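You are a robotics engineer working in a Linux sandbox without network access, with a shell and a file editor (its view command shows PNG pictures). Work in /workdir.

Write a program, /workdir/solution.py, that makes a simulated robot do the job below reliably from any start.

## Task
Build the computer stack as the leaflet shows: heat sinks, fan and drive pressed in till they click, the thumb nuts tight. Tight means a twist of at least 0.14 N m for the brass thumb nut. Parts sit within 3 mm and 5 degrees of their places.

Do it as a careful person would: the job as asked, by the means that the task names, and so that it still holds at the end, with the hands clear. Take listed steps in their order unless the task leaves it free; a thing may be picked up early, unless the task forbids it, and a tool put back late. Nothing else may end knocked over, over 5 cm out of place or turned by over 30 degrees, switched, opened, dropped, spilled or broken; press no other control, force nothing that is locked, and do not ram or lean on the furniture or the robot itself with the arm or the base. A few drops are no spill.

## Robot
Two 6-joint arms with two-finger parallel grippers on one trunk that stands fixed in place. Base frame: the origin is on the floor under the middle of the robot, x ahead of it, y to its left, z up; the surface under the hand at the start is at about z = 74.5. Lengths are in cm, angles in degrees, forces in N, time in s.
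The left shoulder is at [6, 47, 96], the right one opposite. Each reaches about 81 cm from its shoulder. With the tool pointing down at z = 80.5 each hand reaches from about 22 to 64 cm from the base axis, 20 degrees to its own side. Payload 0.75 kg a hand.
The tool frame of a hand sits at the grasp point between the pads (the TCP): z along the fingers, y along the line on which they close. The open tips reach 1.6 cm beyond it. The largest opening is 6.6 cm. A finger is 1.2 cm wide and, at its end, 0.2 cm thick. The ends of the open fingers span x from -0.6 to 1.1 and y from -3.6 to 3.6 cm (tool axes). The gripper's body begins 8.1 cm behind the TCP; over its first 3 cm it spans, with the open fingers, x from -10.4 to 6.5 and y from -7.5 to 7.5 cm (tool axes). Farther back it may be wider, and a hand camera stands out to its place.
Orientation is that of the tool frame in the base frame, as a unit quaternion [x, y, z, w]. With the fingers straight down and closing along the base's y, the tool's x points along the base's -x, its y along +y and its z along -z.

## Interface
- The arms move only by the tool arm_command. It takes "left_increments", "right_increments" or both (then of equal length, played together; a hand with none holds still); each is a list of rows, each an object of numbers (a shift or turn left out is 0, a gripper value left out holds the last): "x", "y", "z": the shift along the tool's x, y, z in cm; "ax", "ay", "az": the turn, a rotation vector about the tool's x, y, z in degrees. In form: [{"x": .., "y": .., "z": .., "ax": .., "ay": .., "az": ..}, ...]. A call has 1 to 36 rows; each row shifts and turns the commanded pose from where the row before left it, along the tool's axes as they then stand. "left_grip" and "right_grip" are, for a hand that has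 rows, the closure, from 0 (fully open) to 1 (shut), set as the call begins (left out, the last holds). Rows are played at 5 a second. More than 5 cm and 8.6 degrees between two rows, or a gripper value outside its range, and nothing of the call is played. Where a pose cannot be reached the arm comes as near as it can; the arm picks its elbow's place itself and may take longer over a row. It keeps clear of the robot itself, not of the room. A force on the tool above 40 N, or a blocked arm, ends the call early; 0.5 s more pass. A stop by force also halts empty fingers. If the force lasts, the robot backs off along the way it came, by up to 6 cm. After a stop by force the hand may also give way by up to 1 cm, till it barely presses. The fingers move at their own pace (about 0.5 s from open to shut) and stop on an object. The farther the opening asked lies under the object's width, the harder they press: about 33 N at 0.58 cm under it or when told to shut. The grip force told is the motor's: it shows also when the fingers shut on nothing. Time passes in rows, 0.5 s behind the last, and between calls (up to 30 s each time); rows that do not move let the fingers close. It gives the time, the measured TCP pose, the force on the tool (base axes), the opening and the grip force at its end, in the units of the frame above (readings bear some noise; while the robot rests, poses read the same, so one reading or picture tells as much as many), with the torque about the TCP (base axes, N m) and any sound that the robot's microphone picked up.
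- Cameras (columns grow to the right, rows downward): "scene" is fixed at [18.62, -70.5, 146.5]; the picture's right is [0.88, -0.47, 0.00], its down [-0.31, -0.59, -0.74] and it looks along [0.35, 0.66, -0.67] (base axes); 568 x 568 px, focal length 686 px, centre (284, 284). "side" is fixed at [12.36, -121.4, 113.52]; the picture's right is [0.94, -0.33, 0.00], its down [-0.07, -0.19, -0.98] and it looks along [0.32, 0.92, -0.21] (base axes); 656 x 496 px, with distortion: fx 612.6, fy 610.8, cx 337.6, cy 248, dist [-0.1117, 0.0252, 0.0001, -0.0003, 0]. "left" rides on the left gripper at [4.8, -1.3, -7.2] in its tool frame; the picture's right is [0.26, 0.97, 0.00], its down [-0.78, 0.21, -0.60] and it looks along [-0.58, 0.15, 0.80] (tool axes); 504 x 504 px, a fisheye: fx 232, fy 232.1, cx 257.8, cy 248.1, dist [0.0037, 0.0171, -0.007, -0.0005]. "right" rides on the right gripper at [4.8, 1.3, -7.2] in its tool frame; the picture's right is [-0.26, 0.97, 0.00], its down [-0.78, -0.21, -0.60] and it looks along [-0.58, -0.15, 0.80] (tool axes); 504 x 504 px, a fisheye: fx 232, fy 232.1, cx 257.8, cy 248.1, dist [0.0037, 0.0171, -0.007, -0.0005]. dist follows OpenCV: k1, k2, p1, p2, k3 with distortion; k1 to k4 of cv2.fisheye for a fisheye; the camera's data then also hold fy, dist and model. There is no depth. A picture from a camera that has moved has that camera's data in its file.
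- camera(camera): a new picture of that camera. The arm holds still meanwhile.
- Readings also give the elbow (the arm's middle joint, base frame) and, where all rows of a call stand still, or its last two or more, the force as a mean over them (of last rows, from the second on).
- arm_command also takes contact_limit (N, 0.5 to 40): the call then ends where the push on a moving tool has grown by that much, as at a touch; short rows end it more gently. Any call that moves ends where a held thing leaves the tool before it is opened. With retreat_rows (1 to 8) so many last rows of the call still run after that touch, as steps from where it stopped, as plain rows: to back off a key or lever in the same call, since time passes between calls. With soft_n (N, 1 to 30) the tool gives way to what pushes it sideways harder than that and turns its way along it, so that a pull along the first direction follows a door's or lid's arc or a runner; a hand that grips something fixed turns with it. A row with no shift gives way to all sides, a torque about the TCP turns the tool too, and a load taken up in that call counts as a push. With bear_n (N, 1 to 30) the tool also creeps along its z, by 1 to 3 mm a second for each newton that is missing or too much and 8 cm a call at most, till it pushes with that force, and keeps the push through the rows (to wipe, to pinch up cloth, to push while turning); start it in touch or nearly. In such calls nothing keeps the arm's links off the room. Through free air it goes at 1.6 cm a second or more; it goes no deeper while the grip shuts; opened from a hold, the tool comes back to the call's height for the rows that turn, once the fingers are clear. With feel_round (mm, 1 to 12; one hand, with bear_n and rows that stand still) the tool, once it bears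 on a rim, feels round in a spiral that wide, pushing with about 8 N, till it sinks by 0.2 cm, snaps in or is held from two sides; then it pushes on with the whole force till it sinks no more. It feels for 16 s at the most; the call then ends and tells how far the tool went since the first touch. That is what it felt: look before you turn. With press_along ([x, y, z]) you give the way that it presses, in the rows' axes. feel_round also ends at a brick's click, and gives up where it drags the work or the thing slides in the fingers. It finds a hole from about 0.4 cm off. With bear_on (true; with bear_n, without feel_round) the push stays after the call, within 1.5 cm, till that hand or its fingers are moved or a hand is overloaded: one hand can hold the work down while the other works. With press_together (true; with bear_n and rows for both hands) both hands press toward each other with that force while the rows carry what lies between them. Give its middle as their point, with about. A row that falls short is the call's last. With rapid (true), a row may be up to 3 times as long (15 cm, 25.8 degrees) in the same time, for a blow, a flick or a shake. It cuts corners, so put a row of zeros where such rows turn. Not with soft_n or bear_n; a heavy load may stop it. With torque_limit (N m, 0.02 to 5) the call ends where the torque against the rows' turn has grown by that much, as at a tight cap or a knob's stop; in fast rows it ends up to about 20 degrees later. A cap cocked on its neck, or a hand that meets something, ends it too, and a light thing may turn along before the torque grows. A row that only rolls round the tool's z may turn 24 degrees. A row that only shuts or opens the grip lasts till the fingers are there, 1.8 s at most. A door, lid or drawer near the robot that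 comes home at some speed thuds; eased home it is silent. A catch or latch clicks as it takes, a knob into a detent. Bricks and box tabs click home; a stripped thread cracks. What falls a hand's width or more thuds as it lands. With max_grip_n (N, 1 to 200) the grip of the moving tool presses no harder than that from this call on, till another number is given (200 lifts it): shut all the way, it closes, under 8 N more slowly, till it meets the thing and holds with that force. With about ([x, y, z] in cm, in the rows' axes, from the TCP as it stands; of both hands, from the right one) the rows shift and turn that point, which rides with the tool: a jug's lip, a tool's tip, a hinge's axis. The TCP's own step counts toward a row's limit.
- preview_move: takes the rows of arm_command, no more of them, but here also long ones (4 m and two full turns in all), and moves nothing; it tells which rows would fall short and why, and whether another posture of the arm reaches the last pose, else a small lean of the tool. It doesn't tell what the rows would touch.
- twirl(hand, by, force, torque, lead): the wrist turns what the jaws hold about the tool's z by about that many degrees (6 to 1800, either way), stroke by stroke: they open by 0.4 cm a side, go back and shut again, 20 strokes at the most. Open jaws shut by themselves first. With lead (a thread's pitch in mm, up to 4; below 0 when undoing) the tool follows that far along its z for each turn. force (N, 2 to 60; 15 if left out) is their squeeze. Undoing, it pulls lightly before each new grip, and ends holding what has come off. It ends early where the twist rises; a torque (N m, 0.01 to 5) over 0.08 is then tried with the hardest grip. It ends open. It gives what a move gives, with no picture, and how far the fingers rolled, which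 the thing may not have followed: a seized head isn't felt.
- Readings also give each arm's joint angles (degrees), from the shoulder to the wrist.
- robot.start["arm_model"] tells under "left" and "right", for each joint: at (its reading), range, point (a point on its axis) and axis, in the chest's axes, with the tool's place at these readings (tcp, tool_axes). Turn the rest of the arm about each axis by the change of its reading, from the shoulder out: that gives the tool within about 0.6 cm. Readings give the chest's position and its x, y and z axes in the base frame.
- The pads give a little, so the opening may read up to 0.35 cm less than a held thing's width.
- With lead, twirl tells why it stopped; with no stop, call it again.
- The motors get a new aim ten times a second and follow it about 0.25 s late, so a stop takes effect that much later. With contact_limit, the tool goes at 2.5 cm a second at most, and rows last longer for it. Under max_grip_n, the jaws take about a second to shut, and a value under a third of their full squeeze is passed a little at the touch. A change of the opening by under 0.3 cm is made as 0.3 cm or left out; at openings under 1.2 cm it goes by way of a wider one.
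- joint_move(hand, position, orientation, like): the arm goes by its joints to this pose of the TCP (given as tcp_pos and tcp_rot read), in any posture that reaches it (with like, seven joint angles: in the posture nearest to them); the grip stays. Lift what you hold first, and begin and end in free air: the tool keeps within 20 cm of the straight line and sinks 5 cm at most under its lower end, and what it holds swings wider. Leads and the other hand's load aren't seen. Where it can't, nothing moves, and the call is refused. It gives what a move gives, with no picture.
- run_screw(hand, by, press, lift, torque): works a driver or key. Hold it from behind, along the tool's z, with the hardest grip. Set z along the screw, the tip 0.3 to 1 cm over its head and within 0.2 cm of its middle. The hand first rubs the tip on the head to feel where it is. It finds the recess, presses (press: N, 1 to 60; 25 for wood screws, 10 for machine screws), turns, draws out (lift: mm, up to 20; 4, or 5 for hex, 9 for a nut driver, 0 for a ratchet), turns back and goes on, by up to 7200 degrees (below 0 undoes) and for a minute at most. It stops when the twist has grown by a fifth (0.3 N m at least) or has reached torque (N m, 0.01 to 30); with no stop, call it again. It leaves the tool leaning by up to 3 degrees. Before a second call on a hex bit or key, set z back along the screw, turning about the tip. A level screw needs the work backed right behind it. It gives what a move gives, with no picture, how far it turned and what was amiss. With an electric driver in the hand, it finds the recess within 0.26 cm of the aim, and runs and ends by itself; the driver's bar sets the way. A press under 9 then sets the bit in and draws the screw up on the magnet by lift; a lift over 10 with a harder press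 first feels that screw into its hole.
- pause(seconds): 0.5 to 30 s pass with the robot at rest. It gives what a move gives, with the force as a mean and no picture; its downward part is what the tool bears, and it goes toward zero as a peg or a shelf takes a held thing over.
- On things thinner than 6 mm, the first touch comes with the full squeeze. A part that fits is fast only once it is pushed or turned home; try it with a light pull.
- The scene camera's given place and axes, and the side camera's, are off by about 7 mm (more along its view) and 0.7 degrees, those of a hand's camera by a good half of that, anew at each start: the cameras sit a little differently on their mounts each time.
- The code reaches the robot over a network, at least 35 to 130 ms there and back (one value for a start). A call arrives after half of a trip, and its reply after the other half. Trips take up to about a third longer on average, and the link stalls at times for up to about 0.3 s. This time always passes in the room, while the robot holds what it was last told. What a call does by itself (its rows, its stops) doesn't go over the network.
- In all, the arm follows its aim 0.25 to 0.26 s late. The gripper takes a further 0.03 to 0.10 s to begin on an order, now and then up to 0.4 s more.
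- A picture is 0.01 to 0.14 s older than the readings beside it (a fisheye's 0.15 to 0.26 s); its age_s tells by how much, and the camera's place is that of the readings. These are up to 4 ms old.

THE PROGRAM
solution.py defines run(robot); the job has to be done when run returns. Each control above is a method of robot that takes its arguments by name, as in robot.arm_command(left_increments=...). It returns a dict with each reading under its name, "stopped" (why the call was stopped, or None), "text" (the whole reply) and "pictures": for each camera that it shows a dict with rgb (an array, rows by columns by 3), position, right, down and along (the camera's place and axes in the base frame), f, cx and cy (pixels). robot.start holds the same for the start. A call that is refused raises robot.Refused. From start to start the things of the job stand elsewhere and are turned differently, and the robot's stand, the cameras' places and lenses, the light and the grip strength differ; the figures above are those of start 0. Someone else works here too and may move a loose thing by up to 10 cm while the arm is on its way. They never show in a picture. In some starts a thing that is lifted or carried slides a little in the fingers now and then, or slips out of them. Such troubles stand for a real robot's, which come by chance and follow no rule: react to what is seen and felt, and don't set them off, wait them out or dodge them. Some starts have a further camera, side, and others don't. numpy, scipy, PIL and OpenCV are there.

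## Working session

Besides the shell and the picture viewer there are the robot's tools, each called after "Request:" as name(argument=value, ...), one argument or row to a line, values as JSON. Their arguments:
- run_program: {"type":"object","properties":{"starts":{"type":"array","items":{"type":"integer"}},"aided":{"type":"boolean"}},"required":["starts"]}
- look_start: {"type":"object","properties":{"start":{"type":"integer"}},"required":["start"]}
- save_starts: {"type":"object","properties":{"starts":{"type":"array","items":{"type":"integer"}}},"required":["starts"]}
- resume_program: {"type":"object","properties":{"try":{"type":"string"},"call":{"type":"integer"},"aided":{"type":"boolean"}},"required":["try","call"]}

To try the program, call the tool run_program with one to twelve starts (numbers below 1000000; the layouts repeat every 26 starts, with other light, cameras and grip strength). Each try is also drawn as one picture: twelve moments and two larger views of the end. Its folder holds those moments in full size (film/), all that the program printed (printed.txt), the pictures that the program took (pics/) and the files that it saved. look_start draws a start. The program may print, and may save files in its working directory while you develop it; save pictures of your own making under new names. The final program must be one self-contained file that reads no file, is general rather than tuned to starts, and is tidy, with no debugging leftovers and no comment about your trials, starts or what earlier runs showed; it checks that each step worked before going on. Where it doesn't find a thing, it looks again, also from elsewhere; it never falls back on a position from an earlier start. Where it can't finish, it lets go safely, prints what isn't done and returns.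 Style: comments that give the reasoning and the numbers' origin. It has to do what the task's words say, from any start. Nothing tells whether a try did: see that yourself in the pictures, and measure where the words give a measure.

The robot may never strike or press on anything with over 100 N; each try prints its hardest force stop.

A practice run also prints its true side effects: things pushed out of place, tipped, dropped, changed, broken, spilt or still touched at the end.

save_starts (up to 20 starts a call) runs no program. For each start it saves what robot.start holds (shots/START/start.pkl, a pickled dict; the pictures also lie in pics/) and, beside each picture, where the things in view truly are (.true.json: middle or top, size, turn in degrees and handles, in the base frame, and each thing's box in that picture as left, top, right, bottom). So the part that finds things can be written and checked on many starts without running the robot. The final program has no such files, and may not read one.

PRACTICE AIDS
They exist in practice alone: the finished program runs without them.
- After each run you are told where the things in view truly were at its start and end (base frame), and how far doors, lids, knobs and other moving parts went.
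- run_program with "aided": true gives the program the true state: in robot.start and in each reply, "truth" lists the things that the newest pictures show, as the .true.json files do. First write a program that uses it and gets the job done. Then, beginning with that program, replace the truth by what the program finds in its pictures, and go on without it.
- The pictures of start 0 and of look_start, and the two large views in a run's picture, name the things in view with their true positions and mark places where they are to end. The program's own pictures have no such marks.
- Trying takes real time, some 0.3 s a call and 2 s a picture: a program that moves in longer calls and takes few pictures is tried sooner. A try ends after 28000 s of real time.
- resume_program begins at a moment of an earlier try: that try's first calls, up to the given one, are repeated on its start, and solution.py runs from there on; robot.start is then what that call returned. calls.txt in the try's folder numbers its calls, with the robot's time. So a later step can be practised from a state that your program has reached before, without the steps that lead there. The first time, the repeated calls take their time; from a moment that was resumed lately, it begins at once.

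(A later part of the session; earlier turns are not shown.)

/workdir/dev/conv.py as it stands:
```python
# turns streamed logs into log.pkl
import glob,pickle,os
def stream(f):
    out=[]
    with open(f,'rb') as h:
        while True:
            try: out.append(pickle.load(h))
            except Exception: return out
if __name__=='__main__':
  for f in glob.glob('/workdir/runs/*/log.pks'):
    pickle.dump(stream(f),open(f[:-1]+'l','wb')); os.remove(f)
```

Request:
run_program(
  starts=[119,120,121,124,125,127,128,130,131,132,133,135],
  aided=true,
)

```text
start 119: the program ran to its end; ended at 1604 s after 958 calls; force stops 0; side effects: none; picture: runs/041_start119/film.png
truly, at the start (base frame, cm): stack frame middle [50.8, 26.3, 78.2], turned 103.0 degrees; main board middle [39.4, 29.8, 75.4], turned 94.0 degrees; add-on board middle [52.6, 43.9, 76.2], turned -80.0 degrees; vented top panel middle [61.6, 45.5, 75.8], turned -80.0 degrees; long spacer middle [38.5, -9.7, 76.0], turned 46.0 degrees; short spacer middle [59.8, 7.1, 75.6], turned -91.0 degrees; long spacer middle [42.5, -8.6, 76.0], turned -86.0 degrees; short spacer middle [44.9, 10.8, 75.6], turned 26.0 degrees; long spacer middle [28.4, -13.0, 76.0], turned 34.0 degrees; short spacer middle [41.4, -15.2, 75.6], turned 108.0 degrees; long spacer middle [50.0, 2.0, 76.6], turned 58.0 degrees; short spacer middle [28.9, -1.5, 75.6], turned -173.0 degrees; large heat sink middle [53.5, 11.4, 75.3], turned -40.0 degrees; small heat sink middle [42.4, 3.5, 75.2], turned 40.0 degrees; small fan middle [36.9, 6.6, 75.1], turned 135.0 degrees; finned drive middle [30.1, 26.6, 75.1], turned -74.0 degrees
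truly, at the end (base frame, cm): stack frame middle [50.9, 27.7, 78.2], turned 68.0 degrees; main board middle [50.9, 27.7, 77.1], turned 68.0 degrees; add-on board middle [51.0, 27.7, 79.1], turned 68.0 degrees; vented top panel middle [50.9, 27.7, 81.1], turned -112.0 degrees; long spacer middle [46.9, 23.3, 77.1], turned -22.0 degrees; short spacer middle [51.0, 33.7, 79.8], turned 52.0 degrees; long spacer middle [55.1, 32.0, 77.1], turned 13.0 degrees; short spacer middle [55.1, 32.1, 79.8], turned 136.0 degrees; long spacer middle [50.9, 21.7, 77.1], turned 16.0 degrees; short spacer middle [46.8, 23.4, 79.8], turned 40.0 degrees; long spacer middle [50.9, 33.7, 77.1], turned -159.0 degrees; short spacer middle [50.9, 21.7, 79.8], turned 39.0 degrees; large heat sink middle [49.6, 27.1, 77.3], turned 158.0 degrees; small heat sink middle [52.0, 30.7, 77.2], turned 70.0 degrees; small fan middle [50.1, 25.5, 79.4], turned 158.0 degrees; finned drive middle [52.0, 30.2, 79.4], turned 68.0 degrees
thumb nut: the frame isn't where it was
calls 959 sim 1604 real 1649 cpu 155 mem 261

start 120: the program ran to its end; ended at 1806 s after 1062 calls; force stops 0; side effects: none; picture: runs/041_start120/film.png
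truly, at the start (base frame, cm): stack frame middle [57.1, 7.4, 78.2], turned -64.0 degrees; main board middle [40.3, 17.4, 75.4], turned -146.0 degrees; add-on board middle [45.8, 32.3, 76.2], turned -83.0 degrees; vented top panel middle [54.9, 33.4, 75.8], turned -83.0 degrees; long spacer middle [48.4, -3.8, 76.0], turned 60.0 degrees; short spacer middle [34.4, -7.3, 75.6], turned -136.0 degrees; long spacer middle [40.7, -28.2, 76.0], turned 154.0 degrees; short spacer middle [39.2, 3.0, 75.6], turned 131.0 degrees; long spacer middle [59.6, -28.1, 76.0], turned 61.0 degrees; short spacer middle [63.2, -23.1, 75.6], turned -172.0 degrees; long spacer middle [57.8, -18.0, 76.0], turned 7.0 degrees; short spacer middle [60.5, -14.0, 75.6], turned 32.0 degrees; large heat sink middle [42.4, -22.6, 75.3], turned -156.0 degrees; small heat sink middle [30.6, 0.9, 75.2], turned -43.0 degrees; small fan middle [28.9, 16.3, 75.1], turned -163.0 degrees; finned drive middle [36.8, 22.6, 75.1], turned -117.0 degrees
truly, at the end (base frame, cm): stack frame middle [40.7, 12.6, 78.2], turned -76.0 degrees; main board middle [40.7, 12.7, 77.1], turned -75.0 degrees; add-on board middle [40.7, 12.7, 79.1], turned -76.0 degrees; vented top panel middle [40.7, 12.6, 81.1], turned -76.0 degrees; long spacer middle [44.2, 7.8, 77.1], turned 75.0 degrees; short spacer middle [40.0, 6.7, 79.8], turned -166.0 degrees; long spacer middle [37.2, 17.5, 77.1], turned 19.0 degrees; short spacer middle [37.2, 17.5, 79.8], turned -34.0 degrees; long spacer middle [40.0, 6.6, 77.1], turned 74.0 degrees; short spacer middle [44.3, 7.7, 79.8], turned -145.0 degrees; long spacer middle [41.5, 18.6, 77.1], turned -177.0 degrees; short spacer middle [41.5, 18.6, 79.8], turned -163.0 degrees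; large heat sink middle [41.4, 13.9, 77.3], turned -165.0 degrees; small heat sink middle [41.7, 9.6, 77.2], turned -165.0 degrees; small fan middle [40.1, 14.9, 79.4], turned 104.0 degrees; finned drive middle [41.3, 10.1, 79.4], turned -76.0 degrees
calls 1063 sim 1806 real 1924 cpu 220 mem 261

start 121: the program ran to its end; ended at 2206 s after 1267 calls; force stops 0; side effects: none; picture: runs/041_start121/film.png
truly, at the start (base frame, cm): stack frame middle [47.2, 8.6, 78.2], turned -168.0 degrees; main board middle [33.3, 21.3, 76.6], turned 158.0 degrees; add-on board middle [45.3, 23.2, 76.2], turned -86.0 degrees; vented top panel middle [54.5, 23.8, 75.8], turned -86.0 degrees; long spacer middle [27.4, 3.2, 76.0], turned -76.0 degrees; short spacer middle [43.5, -14.4, 75.6], turned 121.0 degrees; long spacer middle [66.3, -21.4, 76.0], turned -179.0 degrees; short spacer middle [58.2, 4.3, 75.6], turned 122.0 degrees; long spacer middle [52.7, -10.1, 76.0], turned 141.0 degrees; short spacer middle [29.5, -12.1, 75.6], turned 159.0 degrees; long spacer middle [60.2, -6.6, 76.0], turned 32.0 degrees; short spacer middle [56.3, -20.5, 75.6], turned 144.0 degrees; large heat sink middle [45.9, -8.9, 75.3], turned 155.0 degrees; small heat sink middle [40.7, 0.4, 75.2], turned 58.0 degrees; small fan middle [31.2, -20.5, 75.1], turned -1.0 degrees; finned drive middle [39.9, -5.4, 75.1], turned -130.0 degrees
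truly, at the end (base frame, cm): stack frame middle [41.0, 11.4, 78.2], turned 164.0 degrees; main board middle [40.9, 11.4, 77.1], turned 164.0 degrees; add-on board middle [40.9, 11.5, 79.1], turned 164.0 degrees; vented top panel middle [41.0, 11.5, 81.1], turned 164.0 degrees; long spacer middle [46.9, 12.0, 77.1], turned -151.0 degrees; short spacer middle [46.9, 12.1, 79.8], turned -180.0 degrees; long spacer middle [35.0, 10.8, 77.1], turned 135.0 degrees; short spacer middle [45.8, 7.8, 79.8], turned 103.0 degrees; long spacer middle [36.2, 15.1, 77.1], turned 4.0 degrees; short spacer middle [36.2, 15.1, 79.8], turned 16.0 degrees; long spacer middle [45.7, 7.8, 77.1], turned -11.0 degrees; short spacer middle [34.9, 10.9, 79.8], turned 56.0 degrees; large heat sink middle [41.6, 10.2, 77.3], turned 164.0 degrees; small heat sink middle [37.8, 12.1, 77.2], turned 164.0 degrees; small fan middle [43.1, 10.9, 79.4], turned 74.0 degrees; finned drive middle [38.3, 12.2, 79.4], turned 164.0 degrees
long spacer: the fingers missed the long spacer
long spacer: the fingers missed the long spacer
long spacer: the fingers missed the long spacer
thumb nut: the thumb nut has slid in the fingers
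calls 1268 sim 2206 real 2197 cpu 248 mem 281

start 124: the program ran to its end; ended at 3400 s after 1392 calls; force stops 0; side effects: none; picture: runs/041_start124/film.png
truly, at the start (base frame, cm): stack frame middle [51.1, 2.6, 78.2], turned -95.0 degrees; main board middle [30.8, 26.0, 76.6], turned 7.0 degrees; add-on board middle [41.3, 22.3, 76.2], turned -89.0 degrees; vented top panel middle [50.5, 22.5, 75.8], turned -89.0 degrees; long spacer middle [58.5, 11.5, 76.0], turned 180.0 degrees; short spacer middle [29.1, -24.8, 75.6], turned 66.0 degrees; long spacer middle [38.6, -26.0, 76.0], turned -149.0 degrees; short spacer middle [67.4, -29.4, 75.6], turned -140.0 degrees; long spacer middle [35.9, -13.8, 76.0], turned 151.0 degrees; short spacer middle [44.9, -8.1, 75.6], turned 169.0 degrees; long spacer middle [64.7, -24.6, 76.0], turned 156.0 degrees; short spacer middle [30.8, -9.2, 75.6], turned 46.0 degrees; large heat sink middle [42.5, -3.4, 75.3], turned -11.0 degrees; small heat sink middle [62.5, -3.2, 75.2], turned -160.0 degrees; small fan middle [42.1, 10.5, 75.1], turned 4.0 degrees; finned drive middle [30.4, 10.2, 75.1], turned 102.0 degrees
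truly, at the end (base frame, cm): stack frame middle [38.4, 9.7, 78.2], turned -26.0 degrees; main board middle [38.3, 9.7, 77.1], turned -26.0 degrees; add-on board middle [38.4, 9.8, 79.1], turned -26.0 degrees; vented top panel middle [50.5, 22.5, 75.8], turned -89.0 degrees; long spacer middle [34.3, 14.2, 77.1], turned 19.0 degrees; short spacer middle [29.1, -24.8, 75.6], turned 66.0 degrees; long spacer middle [32.4, 10.2, 77.1], turned 110.0 degrees; short spacer middle [67.4, -29.4, 75.6], turned -140.0 degrees; long spacer middle [42.4, 5.3, 77.1], turned 170.0 degrees; short spacer middle [44.9, -8.1, 75.6], turned 169.0 degrees; long spacer middle [44.3, 9.2, 77.1], turned -129.0 degrees; short spacer middle [30.8, -9.2, 75.6], turned 46.0 degrees; large heat sink middle [37.9, 11.1, 77.3], turned 154.0 degrees; small heat sink middle [41.3, 8.5, 77.2], turned 154.0 degrees; small fan middle [47.7, 20.9, 76.6], turned -84.0 degrees; finned drive middle [30.1, -3.5, 75.1], turned 90.0 degrees
fan: the fan slipped out of the fingers
fan: no fan can be seen
fan: no fan can be seen
fan: no fan can be seen
fan: no fan can be seen
fan: no fan can be seen
fan: no fan can be seen
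fan: no fan can be seen
fan: no fan can be seen
fan: no fan can be seen
not done: fan, drive, short spacer, short spacer, short spacer, short spacer, top panel, thumb nut, thumb nut, thumb nut, thumb nut
calls 1393 sim 3400 real 2835 cpu 844 mem 287

start 125: the program ran to its end; ended at 1783 s after 1076 calls; force stops 0; side effects: none; picture: runs/041_start125/film.png
truly, at the start (base frame, cm): stack frame middle [47.5, 13.3, 78.2], turned -98.0 degrees; main board middle [33.2, 41.8, 75.4], turned 178.0 degrees; add-on board middle [46.4, 33.5, 76.2], turned -90.0 degrees; vented top panel middle [55.6, 33.6, 75.8], turned -90.0 degrees; long spacer middle [61.2, 9.0, 76.0], turned 35.0 degrees; short spacer middle [35.5, -22.4, 75.6], turned -159.0 degrees; long spacer middle [60.7, -15.1, 76.0], turned 35.0 degrees; short spacer middle [63.0, -18.6, 75.6], turned -16.0 degrees; long spacer middle [32.9, -5.8, 76.0], turned -36.0 degrees; short spacer middle [30.3, -11.9, 75.6], turned -151.0 degrees; long spacer middle [46.3, 2.0, 76.0], turned 61.0 degrees; short spacer middle [35.7, -18.7, 75.6], turned 8.0 degrees; large heat sink middle [31.0, 17.5, 75.3], turned -165.0 degrees; small heat sink middle [53.5, -23.8, 75.2], turned 4.0 degrees; small fan middle [37.0, 16.5, 75.1], turned -101.0 degrees; finned drive middle [61.1, 13.7, 75.1], turned 77.0 degrees
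truly, at the end (base frame, cm): stack frame middle [45.1, 17.1, 78.2], turned -129.0 degrees; main board middle [45.1, 17.1, 77.1], turned -129.0 degrees; add-on board middle [45.1, 17.2, 79.1], turned -130.0 degrees; vented top panel middle [45.1, 17.1, 81.1], turned -130.0 degrees; long spacer middle [43.3, 11.4, 77.1], turned -63.0 degrees; short spacer middle [50.3, 20.1, 79.8], turned -95.0 degrees; long spacer middle [50.3, 20.1, 77.1], turned 147.0 degrees; short spacer middle [43.2, 11.4, 79.8], turned -41.0 degrees; long spacer middle [46.9, 22.9, 77.1], turned 76.0 degrees; short spacer middle [47.0, 22.8, 79.8], turned -25.0 degrees; long spacer middle [39.8, 14.1, 77.1], turned -82.0 degrees; short spacer middle [39.8, 14.2, 79.8], turned -64.0 degrees; large heat sink middle [46.5, 17.2, 77.3], turned -129.0 degrees; small heat sink middle [43.3, 14.5, 77.2], turned 141.0 degrees; small fan middle [46.5, 18.9, 79.4], turned 50.0 degrees; finned drive middle [43.4, 15.1, 79.4], turned 50.0 degrees
calls 1077 sim 1783 real 1935 cpu 206 mem 261

start 127: the program ran to its end; ended at 1540 s after 916 calls; force stops 0; side effects: none; picture: runs/041_start127/film.png
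truly, at the start (base frame, cm): stack frame middle [40.3, 18.9, 78.2], turned 80.0 degrees; main board middle [38.0, 35.0, 76.6], turned -91.0 degrees; add-on board middle [46.8, 40.8, 76.2], turned -75.0 degrees; vented top panel middle [55.7, 43.2, 75.8], turned -75.0 degrees; long spacer middle [57.0, 9.1, 76.0], turned 40.0 degrees; short spacer middle [53.0, 25.9, 75.6], turned 66.0 degrees; long spacer middle [32.4, 7.0, 76.0], turned 46.0 degrees; short spacer middle [49.1, -9.2, 76.2], turned 19.0 degrees; long spacer middle [48.3, -18.8, 76.0], turned 67.0 degrees; short spacer middle [29.6, -2.4, 75.6], turned 66.0 degrees; long spacer middle [53.2, 0.6, 76.0], turned -117.0 degrees; short spacer middle [57.1, -8.3, 75.6], turned 114.0 degrees; large heat sink middle [49.1, 10.8, 75.3], turned 79.0 degrees; small heat sink middle [33.0, -12.6, 75.2], turned 69.0 degrees; small fan middle [34.4, -7.7, 75.1], turned 167.0 degrees; finned drive middle [28.1, -12.6, 75.1], turned -75.0 degrees
truly, at the end (base frame, cm): stack frame middle [39.5, 19.3, 78.2], turned 69.0 degrees; main board middle [39.5, 19.3, 77.1], turned 68.0 degrees; add-on board middle [39.5, 19.2, 79.1], turned 68.0 degrees; vented top panel middle [39.4, 19.3, 81.1], turned -112.0 degrees; long spacer middle [35.4, 14.8, 77.1], turned -86.0 degrees; short spacer middle [39.5, 13.3, 79.8], turned -104.0 degrees; long spacer middle [39.5, 13.3, 77.1], turned -6.0 degrees; short spacer middle [35.4, 14.9, 79.8], turned -46.0 degrees; long spacer middle [43.6, 23.6, 77.1], turned 179.0 degrees; short spacer middle [43.6, 23.7, 79.8], turned -163.0 degrees; long spacer middle [39.5, 25.3, 77.1], turned -1.0 degrees; short spacer middle [39.4, 25.2, 79.8], turned -87.0 degrees; large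 heat sink middle [38.2, 18.7, 77.3], turned 158.0 degrees; small heat sink middle [40.5, 22.3, 77.2], turned 68.0 degrees; small fan middle [38.7, 17.1, 79.4], turned -112.0 degrees; finned drive middle [40.5, 21.7, 79.4], turned 68.0 degrees
thumb nut: the thumb nut has slid in the fingers
calls 917 sim 1540 real 1664 cpu 163 mem 258

start 128: the program ran to its end; ended at 1737 s after 1018 calls; force stops 0; side effects: none; picture: runs/041_start128/film.png
truly, at the start (base frame, cm): stack frame middle [49.5, 10.0, 78.2], turned -90.0 degrees; main board middle [35.7, 41.1, 75.4], turned 129.0 degrees; add-on board middle [48.4, 29.1, 76.2], turned -80.0 degrees; vented top panel middle [57.5, 30.6, 75.8], turned -80.0 degrees; long spacer middle [43.0, -2.4, 76.0], turned -110.0 degrees; short spacer middle [54.0, -23.7, 75.6], turned 112.0 degrees; long spacer middle [38.7, -10.6, 76.0], turned -15.0 degrees; short spacer middle [33.1, -19.3, 75.6], turned 94.0 degrees; long spacer middle [60.9, 9.6, 76.0], turned -85.0 degrees; short spacer middle [58.8, -11.5, 75.6], turned 150.0 degrees; long spacer middle [58.7, -20.0, 76.0], turned 36.0 degrees; short spacer middle [59.8, 3.5, 75.6], turned 107.0 degrees; large heat sink middle [31.1, 10.5, 75.3], turned -9.0 degrees; small heat sink middle [47.6, -1.2, 75.2], turned 111.0 degrees; small fan middle [61.8, 17.0, 75.1], turned -177.0 degrees; finned drive middle [36.5, 4.1, 75.1], turned 159.0 degrees
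truly, at the end (base frame, cm): stack frame middle [43.4, 14.4, 78.2], turned -161.0 degrees; main board middle [43.4, 14.4, 77.1], turned -161.0 degrees; add-on board middle [43.4, 14.5, 79.1], turned -161.0 degrees; vented top panel middle [43.4, 14.5, 81.1], turned -161.0 degrees; long spacer middle [49.4, 14.2, 77.1], turned -61.0 degrees; short spacer middle [37.4, 14.7, 79.8], turned 8.0 degrees; long spacer middle [37.4, 14.8, 77.1], turned -130.0 degrees; short spacer middle [48.0, 18.3, 79.8], turned -149.0 degrees; long spacer middle [38.8, 10.5, 77.1], turned 142.0 degrees; short spacer middle [49.4, 14.2, 79.8], turned -150.0 degrees; long spacer middle [48.0, 18.4, 77.1], turned 160.0 degrees; short spacer middle [38.8, 10.6, 79.8], turned -25.0 degrees; large heat sink middle [44.6, 13.8, 77.3], turned -71.0 degrees; small heat sink middle [40.4, 13.2, 77.2], turned -161.0 degrees; small fan middle [45.6, 15.2, 79.4], turned -161.0 degrees; finned drive middle [40.9, 13.6, 79.4], turned -161.0 degrees
calls 1019 sim 1737 real 1880 cpu 204 mem 262

start 130: the program ran to its end; ended at 1880 s after 1099 calls; force stops 0; side effects: none; picture: runs/041_start130/film.png
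truly, at the start (base frame, cm): stack frame middle [50.8, -0.9, 78.2], turned -80.0 degrees; main board middle [32.6, 3.1, 75.4], turned 6.0 degrees; add-on board middle [51.2, 26.5, 76.2], turned -98.0 degrees; vented top panel middle [60.3, 25.3, 75.8], turned -98.0 degrees; long spacer middle [61.3, 11.9, 76.0], turned -70.0 degrees; short spacer middle [40.1, -28.4, 75.6], turned 113.0 degrees; long spacer middle [60.8, 1.8, 76.0], turned -64.0 degrees; short spacer middle [39.0, 11.3, 75.6], turned 70.0 degrees; long spacer middle [62.5, -7.7, 76.0], turned -110.0 degrees; short spacer middle [58.2, -27.9, 75.6], turned -86.0 degrees; long spacer middle [62.2, -28.0, 76.0], turned 24.0 degrees; short spacer middle [58.5, -23.1, 75.6], turned 0.0 degrees; large heat sink middle [29.5, -10.9, 75.3], turned -12.0 degrees; small heat sink middle [39.6, -34.0, 75.2], turned 66.0 degrees; small fan middle [44.6, 14.5, 75.1], turned 41.0 degrees; finned drive middle [40.0, -3.8, 75.1], turned 65.0 degrees
truly, at the end (base frame, cm): stack frame middle [43.1, 13.1, 78.2], turned -58.0 degrees; main board middle [43.1, 13.1, 77.1], turned -58.0 degrees; add-on board middle [43.1, 13.1, 79.1], turned -58.0 degrees; vented top panel middle [43.1, 13.1, 81.1], turned -59.0 degrees; long spacer middle [44.2, 7.3, 77.1], turned -97.0 degrees; short spacer middle [44.2, 7.2, 79.8], turned 125.0 degrees; long spacer middle [47.9, 9.5, 77.1], turned -63.0 degrees; short spacer middle [38.3, 16.7, 79.8], turned -93.0 degrees; long spacer middle [42.0, 19.0, 77.1], turned 25.0 degrees; short spacer middle [48.0, 9.5, 79.8], turned -52.0 degrees; long spacer middle [38.3, 16.7, 77.1], turned -79.0 degrees; short spacer middle [42.1, 19.0, 79.8], turned 167.0 degrees; large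 heat sink middle [43.4, 14.5, 77.3], turned 122.0 degrees; small heat sink middle [44.9, 10.5, 77.2], turned -148.0 degrees; small fan middle [41.9, 15.1, 79.4], turned 32.0 degrees; finned drive middle [44.5, 10.9, 79.4], turned -58.0 degrees
main board: the main board slipped out of the fingers
thumb nut: the thumb nut slipped out of the fingers
calls 1100 sim 1880 real 2010 cpu 218 mem 262

start 131: the program ran to its end; ended at 1780 s after 1012 calls; force stops 0; side effects: none; picture: runs/041_start131/film.png
truly, at the start (base frame, cm): stack frame middle [55.5, 2.7, 78.2], turned -175.0 degrees; main board middle [34.5, 43.7, 75.4], turned -116.0 degrees; add-on board middle [44.0, 34.5, 76.2], turned -95.0 degrees; vented top panel middle [53.2, 33.7, 75.8], turned -95.0 degrees; long spacer middle [40.8, -2.8, 76.0], turned 63.0 degrees; short spacer middle [64.0, 15.5, 75.6], turned -106.0 degrees; long spacer middle [54.3, 11.1, 76.0], turned -15.0 degrees; short spacer middle [53.4, 19.4, 75.6], turned 18.0 degrees; long spacer middle [44.9, -24.5, 76.0], turned 119.0 degrees; short spacer middle [41.5, -10.3, 75.6], turned 100.0 degrees; long spacer middle [66.0, -6.0, 76.0], turned 126.0 degrees; short spacer middle [31.1, 7.3, 75.6], turned -48.0 degrees; large heat sink middle [39.5, 20.3, 75.3], turned -93.0 degrees; small heat sink middle [58.4, -13.6, 75.2], turned -94.0 degrees; small fan middle [43.2, 8.2, 75.1], turned -119.0 degrees; finned drive middle [33.0, 18.8, 75.1], turned 22.0 degrees
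truly, at the end (base frame, cm): stack frame middle [40.7, 13.5, 78.2], turned 108.0 degrees; main board middle [40.6, 13.4, 77.1], turned 108.0 degrees; add-on board middle [40.7, 13.4, 79.1], turned 108.0 degrees; vented top panel middle [40.7, 13.4, 81.1], turned 108.0 degrees; long spacer middle [41.0, 19.5, 77.1], turned -127.0 degrees; short spacer middle [36.8, 18.1, 79.8], turned 31.0 degrees; long spacer middle [40.3, 7.5, 77.1], turned 138.0 degrees; short spacer middle [44.5, 8.8, 79.8], turned 156.0 degrees; long spacer middle [44.4, 8.7, 77.1], turned 77.0 degrees; short spacer middle [40.3, 7.4, 79.8], turned -18.0 degrees; long spacer middle [36.8, 18.2, 77.1], turned -100.0 degrees; short spacer middle [41.1, 19.5, 79.8], turned 47.0 degrees; large heat sink middle [40.0, 12.2, 77.3], turned -162.0 degrees; small heat sink middle [39.5, 16.4, 77.2], turned -72.0 degrees; small fan middle [41.4, 11.2, 79.4], turned -72.0 degrees; finned drive middle [39.9, 16.0, 79.4], turned 108.0 degrees
calls 1013 sim 1780 real 1981 cpu 216 mem 261

start 132: the program ran to its end; ended at 1714 s after 982 calls; force stops 0; side effects: none; picture: runs/041_start132/film.png
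truly, at the start (base frame, cm): stack frame middle [51.7, 20.3, 78.2], turned -93.0 degrees; main board middle [37.6, 51.3, 75.4], turned -93.0 degrees; add-on board middle [51.7, 39.2, 76.2], turned -86.0 degrees; vented top panel middle [60.9, 39.7, 75.8], turned -86.0 degrees; long spacer middle [37.8, 25.7, 76.0], turned 84.0 degrees; short spacer middle [54.0, -14.7, 75.6], turned 126.0 degrees; long spacer middle [33.5, -9.0, 76.0], turned 88.0 degrees; short spacer middle [64.7, 18.6, 75.6], turned 104.0 degrees; long spacer middle [40.9, 14.5, 76.0], turned -14.0 degrees; short spacer middle [40.5, 10.6, 75.6], turned -132.0 degrees; long spacer middle [52.4, 2.0, 76.6], turned 66.0 degrees; short spacer middle [55.4, 0.0, 76.2], turned 89.0 degrees; large heat sink middle [42.4, 29.1, 75.3], turned -112.0 degrees; small heat sink middle [31.7, 10.7, 75.2], turned 72.0 degrees; small fan middle [30.4, 32.0, 75.1], turned -68.0 degrees; finned drive middle [61.6, 11.7, 75.1], turned 26.0 degrees
truly, at the end (base frame, cm): stack frame middle [49.4, 23.0, 78.2], turned -135.0 degrees; main board middle [49.4, 23.0, 77.1], turned -135.0 degrees; add-on board middle [49.4, 22.9, 79.1], turned -135.0 degrees; vented top panel middle [49.4, 23.0, 81.1], turned -136.0 degrees; long spacer middle [51.9, 28.6, 77.1], turned -18.0 degrees; short spacer middle [43.9, 20.6, 79.8], turned 48.0 degrees; long spacer middle [54.9, 25.4, 77.1], turned 154.0 degrees; short spacer middle [54.9, 25.4, 79.8], turned 120.0 degrees; long spacer middle [43.9, 20.6, 77.1], turned 116.0 degrees; short spacer middle [51.9, 28.5, 79.8], turned 37.0 degrees; long spacer middle [47.0, 17.5, 77.1], turned -8.0 degrees; short spacer middle [47.0, 17.4, 79.8], turned 14.0 degrees;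 large heat sink middle [50.8, 22.9, 77.3], turned 135.0 degrees; small heat sink middle [47.3, 20.6, 77.2], turned 135.0 degrees; small fan middle [51.1, 24.5, 79.4], turned 45.0 degrees; finned drive middle [47.5, 21.0, 79.4], turned 45.0 degrees
drive: the drive isn't where it was
thumb nut: the thumb nut slipped out of the fingers
calls 983 sim 1714 real 1834 cpu 180 mem 260

start 133: the program ran to its end; ended at 1733 s after 1024 calls; force stops 0; side effects: none; picture: runs/041_start133/film.png
truly, at the start (base frame, cm): stack frame middle [55.6, 15.5, 78.2], turned 91.0 degrees; main board middle [36.5, 28.7, 75.4], turned -29.0 degrees; add-on board middle [42.8, 52.0, 76.2], turned -90.0 degrees; vented top panel middle [52.0, 51.9, 75.8], turned -90.0 degrees; long spacer middle [55.8, 41.7, 76.0], turned 59.0 degrees; short spacer middle [43.8, -0.7, 76.2], turned 59.0 degrees; long spacer middle [56.9, 3.2, 76.0], turned 1.0 degrees; short spacer middle [38.4, 17.8, 75.6], turned -97.0 degrees; long spacer middle [34.3, 19.3, 76.0], turned -7.0 degrees; short spacer middle [36.7, -8.7, 75.6], turned -24.0 degrees; long spacer middle [44.0, 34.0, 76.0], turned 178.0 degrees; short spacer middle [55.8, -0.2, 75.6], turned -102.0 degrees; large heat sink middle [48.7, 35.6, 75.3], turned 9.0 degrees; small heat sink middle [33.2, 5.6, 75.2], turned -91.0 degrees; small fan middle [27.3, 36.4, 75.1], turned -99.0 degrees; finned drive middle [35.0, -1.4, 75.1], turned -94.0 degrees
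truly, at the end (base frame, cm): stack frame middle [49.7, 26.1, 78.2], turned 95.0 degrees; main board middle [49.7, 26.1, 77.1], turned 95.0 degrees; add-on board middle [49.7, 26.2, 79.1], turned 95.0 degrees; vented top panel middle [49.7, 26.1, 81.1], turned -85.0 degrees; long spacer middle [48.0, 20.4, 77.1], turned -130.0 degrees; short spacer middle [48.0, 20.3, 79.8], turned 5.0 degrees; long spacer middle [47.1, 31.5, 77.1], turned -174.0 degrees; short spacer middle [52.4, 20.7, 79.8], turned 99.0 degrees; long spacer middle [52.4, 20.7, 77.1], turned -78.0 degrees; short spacer middle [51.4, 31.9, 79.8], turned 84.0 degrees; long spacer middle [51.5, 31.9, 77.1], turned -72.0 degrees; short spacer middle [47.1, 31.5, 79.8], turned 79.0 degrees; large heat sink middle [48.8, 25.0, 77.3], turned 95.0 degrees; small heat sink middle [49.2, 29.2, 77.2], turned 5.0 degrees; small fan middle [49.9, 23.9, 79.4], turned -85.0 degrees; finned drive middle [49.5, 28.8, 79.4], turned 95.0 degrees
drive: the drive sits on its socket's rim
calls 1025 sim 1733 real 1947 cpu 188 mem 263

start 135: the program ran to its end; ended at 1843 s after 1084 calls; force stops 0; side effects: none; picture: runs/041_start135/film.png
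truly, at the start (base frame, cm): stack frame middle [57.6, 13.7, 78.2], turned -118.0 degrees; main board middle [32.2, 41.7, 75.4], turned 75.0 degrees; add-on board middle [44.2, 32.3, 76.2], turned -90.0 degrees; vented top panel middle [53.4, 32.3, 75.8], turned -90.0 degrees; long spacer middle [54.2, -1.5, 76.0], turned 85.0 degrees; short spacer middle [58.1, -2.4, 75.6], turned -136.0 degrees; long spacer middle [50.1, -9.7, 76.6], turned -31.0 degrees; short spacer middle [61.7, -0.2, 75.6], turned 48.0 degrees; long spacer middle [51.0, -0.2, 76.0], turned -178.0 degrees; short spacer middle [45.2, 17.0, 75.6], turned 25.0 degrees; long spacer middle [30.7, 14.5, 76.0], turned -41.0 degrees; short spacer middle [41.0, -18.2, 75.6], turned -120.0 degrees; large heat sink middle [38.3, 13.8, 75.3], turned -46.0 degrees; small heat sink middle [33.9, -18.6, 75.2], turned -142.0 degrees; small fan middle [36.4, 20.7, 75.1], turned -70.0 degrees; finned drive middle [46.0, 5.0, 75.1], turned 110.0 degrees
truly, at the end (base frame, cm): stack frame middle [48.1, 15.8, 78.2], turned -157.0 degrees; main board middle [48.2, 15.8, 77.1], turned -157.0 degrees; add-on board middle [48.1, 15.8, 79.1], turned -157.0 degrees; vented top panel middle [48.1, 15.8, 81.1], turned -157.0 degrees; long spacer middle [43.8, 11.7, 77.1], turned 19.0 degrees; short spacer middle [54.1, 16.0, 79.8], turned -67.0 degrees; long spacer middle [42.1, 15.7, 77.1], turned -142.0 degrees; short spacer middle [43.8, 11.7, 79.8], turned 36.0 degrees; long spacer middle [54.1, 16.0, 77.1], turned -127.0 degrees; short spacer middle [52.4, 20.0, 79.8], turned -177.0 degrees; long spacer middle [52.4, 20.0, 77.1], turned 55.0 degrees; short spacer middle [42.1, 15.7, 79.8], turned 128.0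 degrees; large heat sink middle [49.5, 15.3, 77.3], turned -157.0 degrees; small heat sink middle [45.3, 14.4, 77.2], turned -67.0 degrees; small fan middle [50.2, 16.7, 79.4], turned 113.0 degrees; finned drive middle [45.6, 14.8, 79.4], turned -157.0 degrees
thumb nut: the thumb nut slipped out of the fingers
calls 1085 sim 1843 real 1928 cpu 218 mem 264
```

```bash
cd /workdir && python dev/conv.py >/dev/null 2>&1; grep -v " move \| gap \| settle " runs/041_start124/notes.txt | grep -A45 -m1 "slipped" | cut -c1-150; grep -v " move \| gap \| settle \| track " runs/041_start121/notes.txt | grep -B4 -A2 "missed" | cut -c1-150
```

```text
413 t769 trouble the fan slipped out of the fingers
415 t772 track frame sup 0.71 exp 510 sur 7 True
415 t772 track top panel sup 0.77 exp 287 sur 1 True
415 t772 track drive sup 0.85 exp 95 sur 4 True
415 t772 track thumb nut sup 0.76 exp 40 sur 2 True
415 t772 track thumb nut sup 0.78 exp 40 sur 1 True
415 t772 new fan sup 0.26 exp 108 sur 15 0.48 -103.52 [46.   21.93 76.5 ]
417 t779 track frame sup 0.70 exp 689 sur 7 True
417 t779 track top panel sup 0.73 exp 285 sur 0 True
420 t790 track frame sup 0.58 exp 803 sur 6 True
420 t790 track top panel sup 0.83 exp 291 sur 1 True
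420 t790 new fan sup 0.50 exp 108 sur 9 0.57 -117.91 [46.   20.22 76.53]
444 t830 track frame sup 0.74 exp 685 sur 4 True
444 t830 track top panel sup 0.51 exp 275 sur 1 True
444 t830 track drive sup 0.65 exp 90 sur 1 True
444 t830 track short spacer sup 0.83 exp 60 sur 3 True
444 t830 track thumb nut sup 0.91 exp 40 sur 1 True
444 t830 track thumb nut sup 0.84 exp 40 sur 1 True
444 t830 new fan sup 0.48 exp 108 sur 7 0.00 -91.60 [46.52 20.43 76.78]
444 t830 track frame sup 0.58 exp 718 sur 4 True
444 t830 track frame sup 0.56 exp 302 sur 3 True
444 t830 track top panel sup 0.72 exp 215 sur 1 True
444 t830 track top panel sup 0.76 exp 264 sur 6 True
444 t830 track top panel sup 0.82 exp 291 sur 0 True
444 t830 track thumb nut sup 0.89 exp 40 sur 4 True
444 t830 new fan sup 0.37 exp 100 sur 2 0.70 -88.16 [44.67 22.29 74.79]
444 t830 new short spacer sup 0.41 exp 43 sur 1 0.73 45.58 [81.12 35.31 75.26]
444 t830 new thumb nut sup 0.14 exp 40 sur 0 0.59 45.58 [82.47 35.03 74.58]
444 t830 track frame sup 0.64 exp 726 sur 1 True
444 t830 track top panel sup 0.69 exp 236 sur 1 True
444 t830 track drive sup 0.77 exp 51 sur 7 True
444 t830 track short spacer sup 0.85 exp 60 sur 3 True
444 t830 track thumb nut sup 0.81 exp 40 sur 1 True
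444 t830 track thumb nut sup 0.71 exp 40 sur 1 True
444 t830 new fan sup 0.45 exp 100 sur 6 0.59 -62.20 [45.05 22.32 74.61]
444 t830 track frame sup 0.72 exp 686 sur 4 True
444 t830 track drive sup 0.90 exp 76 sur 1 True
444 t830 track short spacer sup 0.80 exp 34 sur 1 True
444 t830 track short spacer sup 0.79 exp 60 sur 2 True
444 t830 track short spacer sup 0.86 exp 60 sur 3 True
444 t830 track thumb nut sup 0.81 exp 25 sur 4 True
444 t830 track thumb nut sup 0.67 exp 40 sur 1 True
444 t830 track thumb nut sup 0.57 exp 40 sur 1 True
444 t830 track drive sup 0.92 exp 90 sur 1 True
444 t830 track short spacer sup 0.84 exp 60 sur 2 True
444 t830 track short spacer sup 0.86 exp 34 sur 1 True
300 t584 new long spacer sup 0.38 exp 60 sur 29 0.51 77.91 [48.3  22.43 74.92]
303 t596 new long spacer sup 0.15 exp 60 sur 1 0.62 52.48 [48.17 23.24 75.18]
305 t599 grasp left long spacer [49.5  25.15 75.51] 36.78 5.00
310 t606 closed 2.60 1.40 [0. 0. 0.][0. 0. 0.] False
313 t610 trouble the fingers missed the long spacer
315 t618 grasp left long spacer [49.51 25.17 75.55] 36.78 5.00
320 t625 closed 2.62 1.40 [0. 0. 0.][0. 0. 0.] False
323 t629 trouble the fingers missed the long spacer
325 t632 grasp left long spacer [49.51 25.19 75.53] 37.38 15.00
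330 t638 closed 2.62 1.40 [0. 0. 0.][0. 0. 0.] False
333 t642 trouble the fingers missed the long spacer
356 t674 new long spacer sup 0.71 exp 70 sur 0 0.90 -127.86 [ 65.82 -21.01  75.13]
356 t674 ring long spacer 0.90
```

```bash
cd /workdir && cat dev/core.py dev/pv.py && sed -n 1,94p src/b_picture.py
```

```text
# loads the src modules into one namespace for offline work
import os
os.environ['OMP_NUM_THREADS']=os.environ['OPENBLAS_NUM_THREADS']='1'
import glob,pickle,sys,json,time
sys.path.insert(0,'/workdir')
for _f in sorted(glob.glob('/workdir/src/*.py')): exec(compile(open(_f).read(),_f,'exec'),globals())
from mont import mont
np.set_printoptions(precision=2,suppress=True,linewidth=200)
def draw(fits,sc=3,box=None,pic=None,gain=1.0):
    pic=pic or fits[0].picture
    S=[f.sighting()[0] for f in fits]
    px=np.vstack([s.pixels for s in S]+[np.zeros((0,2))])
    if box is None:
        if len(px): box=np.r_[px.min(0)-12,px.max(0)+12]
        else: box=[0,0,504,504]
    x0,y0,x1,y1=[int(v) for v in box]
    if sc>20: sc=sc/max(x1-x0,y1-y0)
    M=np.array([[sc,0,-(x0-.5)*sc-.5],[0,sc,-(y0-.5)*sc-.5]])
    rgb=255*(pic.rgb/255)**(1/gain)
    im=cv2.warpAffine(np.ascontiguousarray(rgb[...,::-1]).astype(np.uint8),M,(int((x1-x0)*sc),int((y1-y0)*sc)),flags=cv2.INTER_CUBIC)
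    for s in S:
        if len(s.pixels)<1: continue
        o,st=s.match(1.5)
        for p,a,b in zip(s.pixels@M[:,:2].T+M[:,2],o,st):
            cv2.circle(im,(int(p[0]*8),int(p[1]*8)),8,(0,220,0) if abs(a)<.7 and b>5 else (0,0,255),-1,cv2.LINE_AA,3)
    return im
def label(im,t):
    cv2.putText(im,t,(3,14),0,.45,(0,0,0),3); cv2.putText(im,t,(3,14),0,.45,(0,255,255),1); return im
def tpose(t): return pose(about_z(t['yaw']),[t['centre'][0],t['centre'][1],t['foot_top_z'][0]])
def rpose(r,h): return pose(Rotation.from_quat(r[h+'_tcp_rot']).as_matrix(),r[h+'_tcp_pos'])
MR=np.array([[.2564,.9666,0],[-.7759,.2056,-.5964],[-.5764,.1531,.8027]]).T
def mount0(h):
    R=MR if h=='left' else np.diag([1,-1,1])@MR@np.diag([-1,1,1])
    return pose(Rotation.from_matrix(R).as_matrix(),[4.83,-1.28 if h=='left' else 1.28,-7.25])

from scipy.optimize import least_squares
class Replay:
    """stands in for the robot: gives the logged views lazily"""
    def __init__(s,run):
        s.log=pickle.load(open(f'/workdir/runs/{run}/log.pkl','rb')); s.start=s.log[0][2]
        s.start['pictures']={h:s.shot(p) for h,p in s.start['pictures'].items()}
        s.old=run.startswith('012'); s.link=Link(s); s.arms={h:Arm(s.link,h) for h in('left','right')}
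        s.cams=[(n,list(e[2]['pictures'])[0]) for n,e in enumerate(s.log) if e[0]=='camera']
        for h,a in s.arms.items():
            n=[n for n,c in s.cams if c==h][:1]
            p=s.shot(s.log[n[0]][2]['pictures'][h]) if n and not run.startswith('012') else s.start['pictures'][h]
            f=Fit(Picture(p),finger_model(6.6),inverse(a.mount),spread(.45,.3)).search(); a.mount=inverse(f.pose); a.finger_support=f.support
        s.truth=list({(t['name'],tuple(t['centre'])):t for e in s.log[:33] for t in e[2].get('truth',[])}.values())
        s.high=[n for n,h in s.cams if h in s.arms and s.before(n)[h+'_tcp_pos'][2]>92]
    def shot(s,p): return dict(p,rgb=cv2.imdecode(p['rgb'],1)[...,::-1]) if p['rgb'].ndim<3 else p
    def before(s,n):
        while s.log[n][0]=='camera': n-=1
        return s.log[n][2]
    def view(s,n):
        s.link.readings=s.before(n); (h,p),=s.log[n][2]['pictures'].items()
        v=View(s.arms[h],s.shot(p)); v.truth=s.log[n][2].get('truth'); v.opening=s.arms[h].opening; return v
    def survey(s): return [s.view(n) for n in (s.high[:6] if s.old else s.high[2:13])]
def grid(ims,cols,out='/workdir/v/a.png'):
    H=max(i.shape[0] for i in ims);W=max(i.shape[1] for i in ims)
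    ims=[np.pad(i,((0,H-i.shape[0]),(0,W-i.shape[1]),(0,0))) for i in ims]
    while len(ims)%cols: ims.append(ims[0]*0)
    cv2.imwrite(out,np.vstack([np.hstack(ims[i:i+cols]) for i in range(0,len(ims),cols)]))
NAMES={'stack frame':'frame','vented top panel':'top panel','small fan':'fan','finned drive':'drive'}
def compare(things,truth):
    out=[];used=set();errs=[]
    for t in truth:
        n=NAMES.get(t['name'],t['name']); c=[x for x in things if x.kind.name==n]
        b=min(c,key=lambda x:length(x.middle-t['centre']),default=None)
        if b is None or length((b.middle-t['centre'])[:2])>2: out.append(f"MISSING {n} {t['centre']} tilt {t['tilt']}"); continue
        used.add(b); errs.append(b.middle-t['centre']); tilt=angle_between(b.pose[:3,2],UP)
        dy=wrap(heading(b.pose[:3,0])-t['yaw'],b.kind.period) if b.kind.period else 0
        if abs(dy)>5 or abs(tilt-t['tilt'])>3 or abs(errs[-1][2])>.25: out.append(f"OFF {n} yaw {dy:.0f} tilt {tilt:.0f}/{t['tilt']} dz {errs[-1][2]:.2f}")
    out+=[f"EXTRA {x.kind.name} {x.middle.round(1)}" for x in things if x not in used and x.kind is not NUT]
    return f"nuts {sum(x.kind is NUT for x in things)} maxerr {np.abs(errs).max(0)} "+'; '.join(out)
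def floor_im(sc,k=1):
    h=sc.floor.heights.copy(); im=np.dstack([(255-np.minimum(h*60,150)-h*3).astype(np.uint8)]*3); im[~sc.floor.station,0]//=2
    for t in sc.map.things:
        im[raise_heights(np.zeros_like(h),t.model,t.pose)>0]=(0,0,255) if t.kind is not NUT else (0,160,0)
    return np.ascontiguousarray(im.transpose(1,0,2)[::-1,::-1][40:,20:-40])
TRACE=[]
def NOTE(*a): TRACE.append(a)
# pv.py run cols size halfbox n[:x,y]...  -> crops of logged pictures (by call number)
import sys,pickle,cv2,numpy as np
sys.path.insert(0,'/workdir'); from mont import mont
log=pickle.load(open(f'/workdir/runs/{sys.argv[1]}/log.pkl','rb')); cols,size,half=map(int,sys.argv[2:5]); ims=[]
for a in sys.argv[5:]:
    n,*c=a.split(':'); p=list(log[int(n)][2]['pictures'].values())[0]['rgb']
    im=cv2.imdecode(p,1) if p.ndim<3 else p[...,::-1]
    x,y=map(int,c[0].split(',')) if c else (252,252); s=size/2/half
    im=cv2.warpAffine(np.ascontiguousarray(im),np.array([[s,0,-(x-half)*s],[0,s,-(y-half)*s]]),(size,size),flags=cv2.INTER_CUBIC)
    cv2.putText(im,n,(3,14),0,.5,(0,255,255),1); ims.append(im)
cv2.imwrite('/workdir/v/a.png',mont(ims,cols))
# ---------------------------------------------------------------------------
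# Pictures and the fitting of edge models
# ---------------------------------------------------------------------------

class Picture:
    """One camera picture, with its lens and the pixels that show the room."""

    rays_of_lens = {}

    def __init__(self, shot):
        self.rgb = np.asarray(shot["rgb"], np.float32)
        self.focal = np.array([shot["f"], shot.get("fy", shot["f"])])
        self.centre = np.array([shot["cx"], shot["cy"]])
        self.fisheye = shot.get("model") == "fisheye"
        self.dist = np.asarray(shot.get("dist", np.zeros(5)), float)
        axes = np.array([shot["right"], shot["down"], shot["along"]]).T
        self.told = pose(Rotation.from_matrix(axes).as_matrix(), shot["position"])
        self.smooth = cv2.GaussianBlur(self.rgb, (0, 0), 0.6)
        self.gradients = {}
        self.free = np.zeros(self.rgb.shape[:2], np.uint8)
        self.free[3:-3, 3:-3] = 1
        if self.fisheye:
            # The lens's image circle has a radius of a little over 260 px.
            rows, columns = np.indices(self.free.shape)
            self.free[np.hypot(columns - self.centre[0], rows - self.centre[1]) > 254] = 0

    def _bend(self, angle):
        square, k = angle * angle, self.dist
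        if self.fisheye:
            return 1 + square * (k[0] + square * (k[1] + square * (k[2] + square * k[3])))
        return 1 + square * (k[0] + square * (k[1] + square * k[4]))

    def project(self, points):
        """Pixels of points given in the camera's axes."""
        across = np.hypot(points[..., 0], points[..., 1]) + 1e-9
        angle = np.minimum(np.arctan2(across, points[..., 2]), 1.6 if self.fisheye else 0.9)
        if not self.fisheye:
            angle = np.tan(angle)
        scale = angle * self._bend(angle) / across
        return points[..., :2] * scale[..., None] * self.focal + self.centre

    def rays(self, pixels):
        """Unit rays of pixels in the camera's axes."""
        flat = (np.asarray(pixels, float) - self.centre) / self.focal
        radius = np.hypot(flat[..., 0], flat[..., 1]) + 1e-9
        angle = radius
        for _ in range(8):
            angle = radius / self._bend(angle)
        if not self.fisheye:
            angle = np.arctan(angle)
        return np.concatenate([flat * (np.sin(angle) / radius)[..., None],
                               np.cos(angle)[..., None]], -1)

    def all_rays(self):
        lens = (*self.focal, *self.centre)
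        if lens not in self.rays_of_lens:
            self.rays_of_lens[lens] = self.rays(np.indices(self.free.shape)[::-1].T.swapaxes(0, 1))
        return self.rays_of_lens[lens]

    def is_free(self, pixels):
        height, width = self.free.shape
        return self.free[np.clip(np.rint(pixels[..., 1]), 0, height - 1).astype(int),
                         np.clip(np.rint(pixels[..., 0]), 0, width - 1).astype(int)] > 0

    def cover(self, outline, margin=0):
        """Marks what lies in and near a polygon of pixels as hidden."""
        outline = np.rint(outline).astype(np.int32)
        cv2.fillPoly(self.free, [outline], 0)
        if margin:
            cv2.polylines(self.free, [outline], True, 0, 2 * margin)

    def colours(self, pixels):
        """Interpolated colours at a two-dimensional array of pixels."""
        return cv2.remap(self.smooth, pixels.astype(np.float32), None, cv2.INTER_CUBIC,
                         borderMode=cv2.BORDER_REPLICATE)

    def gradient(self, look):
        """The steps over 2 px of a look's mix of colours, as complex numbers."""
        if look not in self.gradients:
            mix = np.float32(look if any(look) else 0.7 * BRIGHT)
            blurred = cv2.GaussianBlur(self.rgb @ mix, (0, 0), 1.0)
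            right, down = (cv2.Sobel(blurred, -1, *order, scale=0.25) * self.free
                           for order in ((1, 0), (0, 1)))
            self.gradients[look] = (right + 1j * down).astype(np.complex64)
        return self.gradients[look]


# How the colour steps across an edge, going inward: weights of red, green and
# blue. EITHER takes any step.
BRIGHT = np.array([1, 1, 1]) / 3
DARK = -BRIGHT
WARM = np.array([0.55, 0.05, -0.6])
YELLOW = np.array([0.3, 0.3, -0.6])
PURPLE = np.array([0.4, -0.9, 0.5])
```

```bash
cd /workdir && python dev/pv.py 041_start124 3 330 130 415 417 420 && cp v/a.png v/b.png && python dev/pv.py 040_start126 3 330 130 308 310 313 && python -c "
import cv2,numpy as np
cv2.imwrite('v/a.png',np.vstack([cv2.imread('v/b.png'),cv2.imread('v/a.png')]))"; grep -v " move \| gap \| settle " runs/041_start121/notes.txt | grep -n "long spacer" | grep -v "track.*True" | head -30 | cut -c1-140
```

```text
13:32 t49 new long spacer sup 0.27 exp 63 sur 5 0.60 -142.23 [ 32.17 -18.13  75.55]
14:32 t49 new long spacer sup 0.83 exp 44 sur 1 0.64 -119.38 [28.33  2.91 74.48]
15:32 t49 ring long spacer 0.85
16:32 t49 new long spacer sup 0.52 exp 70 sur 6 0.47 -130.57 [52.65 24.89 75.07]
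29:32 t49 new long spacer sup 0.52 exp 70 sur 12 0.00 66.54 [33.41 23.74 75.13]
35:32 t49 new long spacer sup 0.47 exp 60 sur 15 0.00 62.94 [33.7  23.82 75.53]
43:32 t49 new long spacer sup 0.71 exp 70 sur 1 0.90 -146.26 [ 65.65 -21.8   74.42]
44:32 t49 ring long spacer 0.47
45:32 t49 new long spacer sup 0.80 exp 54 sur 1 0.84 -124.37 [ 52.   -10.48  74.49]
46:32 t49 ring long spacer 0.82
47:32 t49 new long spacer sup 0.75 exp 70 sur 1 0.88 -94.32 [59.55 -7.1  74.35]
48:32 t49 ring long spacer 0.97
49:32 t49 new long spacer sup 0.43 exp 66 sur 7 0.22 41.04 [47.69 25.69 75.41]
126:35 t74 new long spacer sup 0.49 exp 68 sur 2 0.76 37.41 [50.75 25.37 75.38]
134:37 t80 new long spacer sup 0.31 exp 59 sur 4 0.53 44.48 [37.76 19.27 75.29]
135:37 t80 new long spacer sup 0.38 exp 66 sur 2 0.56 44.76 [50.9  25.63 75.06]
144:40 t92 new long spacer sup 0.47 exp 60 sur 14 0.54 -24.38 [48.74 20.58 75.4 ]
145:40 t92 new long spacer sup 0.43 exp 66 sur 13 0.28 50.15 [50.01 25.89 75.13]
151:42 t98 new long spacer sup 0.34 exp 70 sur 7 0.49 76.31 [35.08 24.31 75.24]
156:44 t104 new long spacer sup 0.30 exp 67 sur 2 0.57 38.42 [62.56 22.31 75.09]
157:44 t104 new long spacer sup 0.39 exp 70 sur 4 0.62 50.10 [58.14 20.61 74.43]
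158:44 t104 new long spacer sup 0.40 exp 70 sur 19 0.18 47.52 [50.14 25.89 75.13]
162:47 t116 new long spacer sup 0.41 exp 68 sur 5 0.51 41.45 [48.25 24.57 75.3 ]
222:105 t230 new long spacer sup 0.12 exp 68 sur 3 0.00 37.41 [37.36 -1.68 75.41]
271:170 t329 grasp left long spacer [27.19  3.14 76.  ] 0.00 0.06
273:176 t336 load long spacer sup 0.66 exp 35 sur 3 [-0.12  0.02 -0.02][ 0.4  0.3 -0. ] [ 0.34 -0.01  3.37]
274:176 t336 seat long spacer 1.82
277:178 t341 load long spacer sup 0.50 exp 33 sur 1 [ 0.04  0.03 -0.  ][ 0.2 -0.6 -0. ] [0.34 0.01 3.37]
281:188 t355 check long spacer sup 0.80 exp 42 sur 2 [-0.11 -0.11 -0.12][-0.1  0.   0. ]
287:191 t367 grasp right long spacer [52.68 -9.97 76.  ] 6.00 0.06
```

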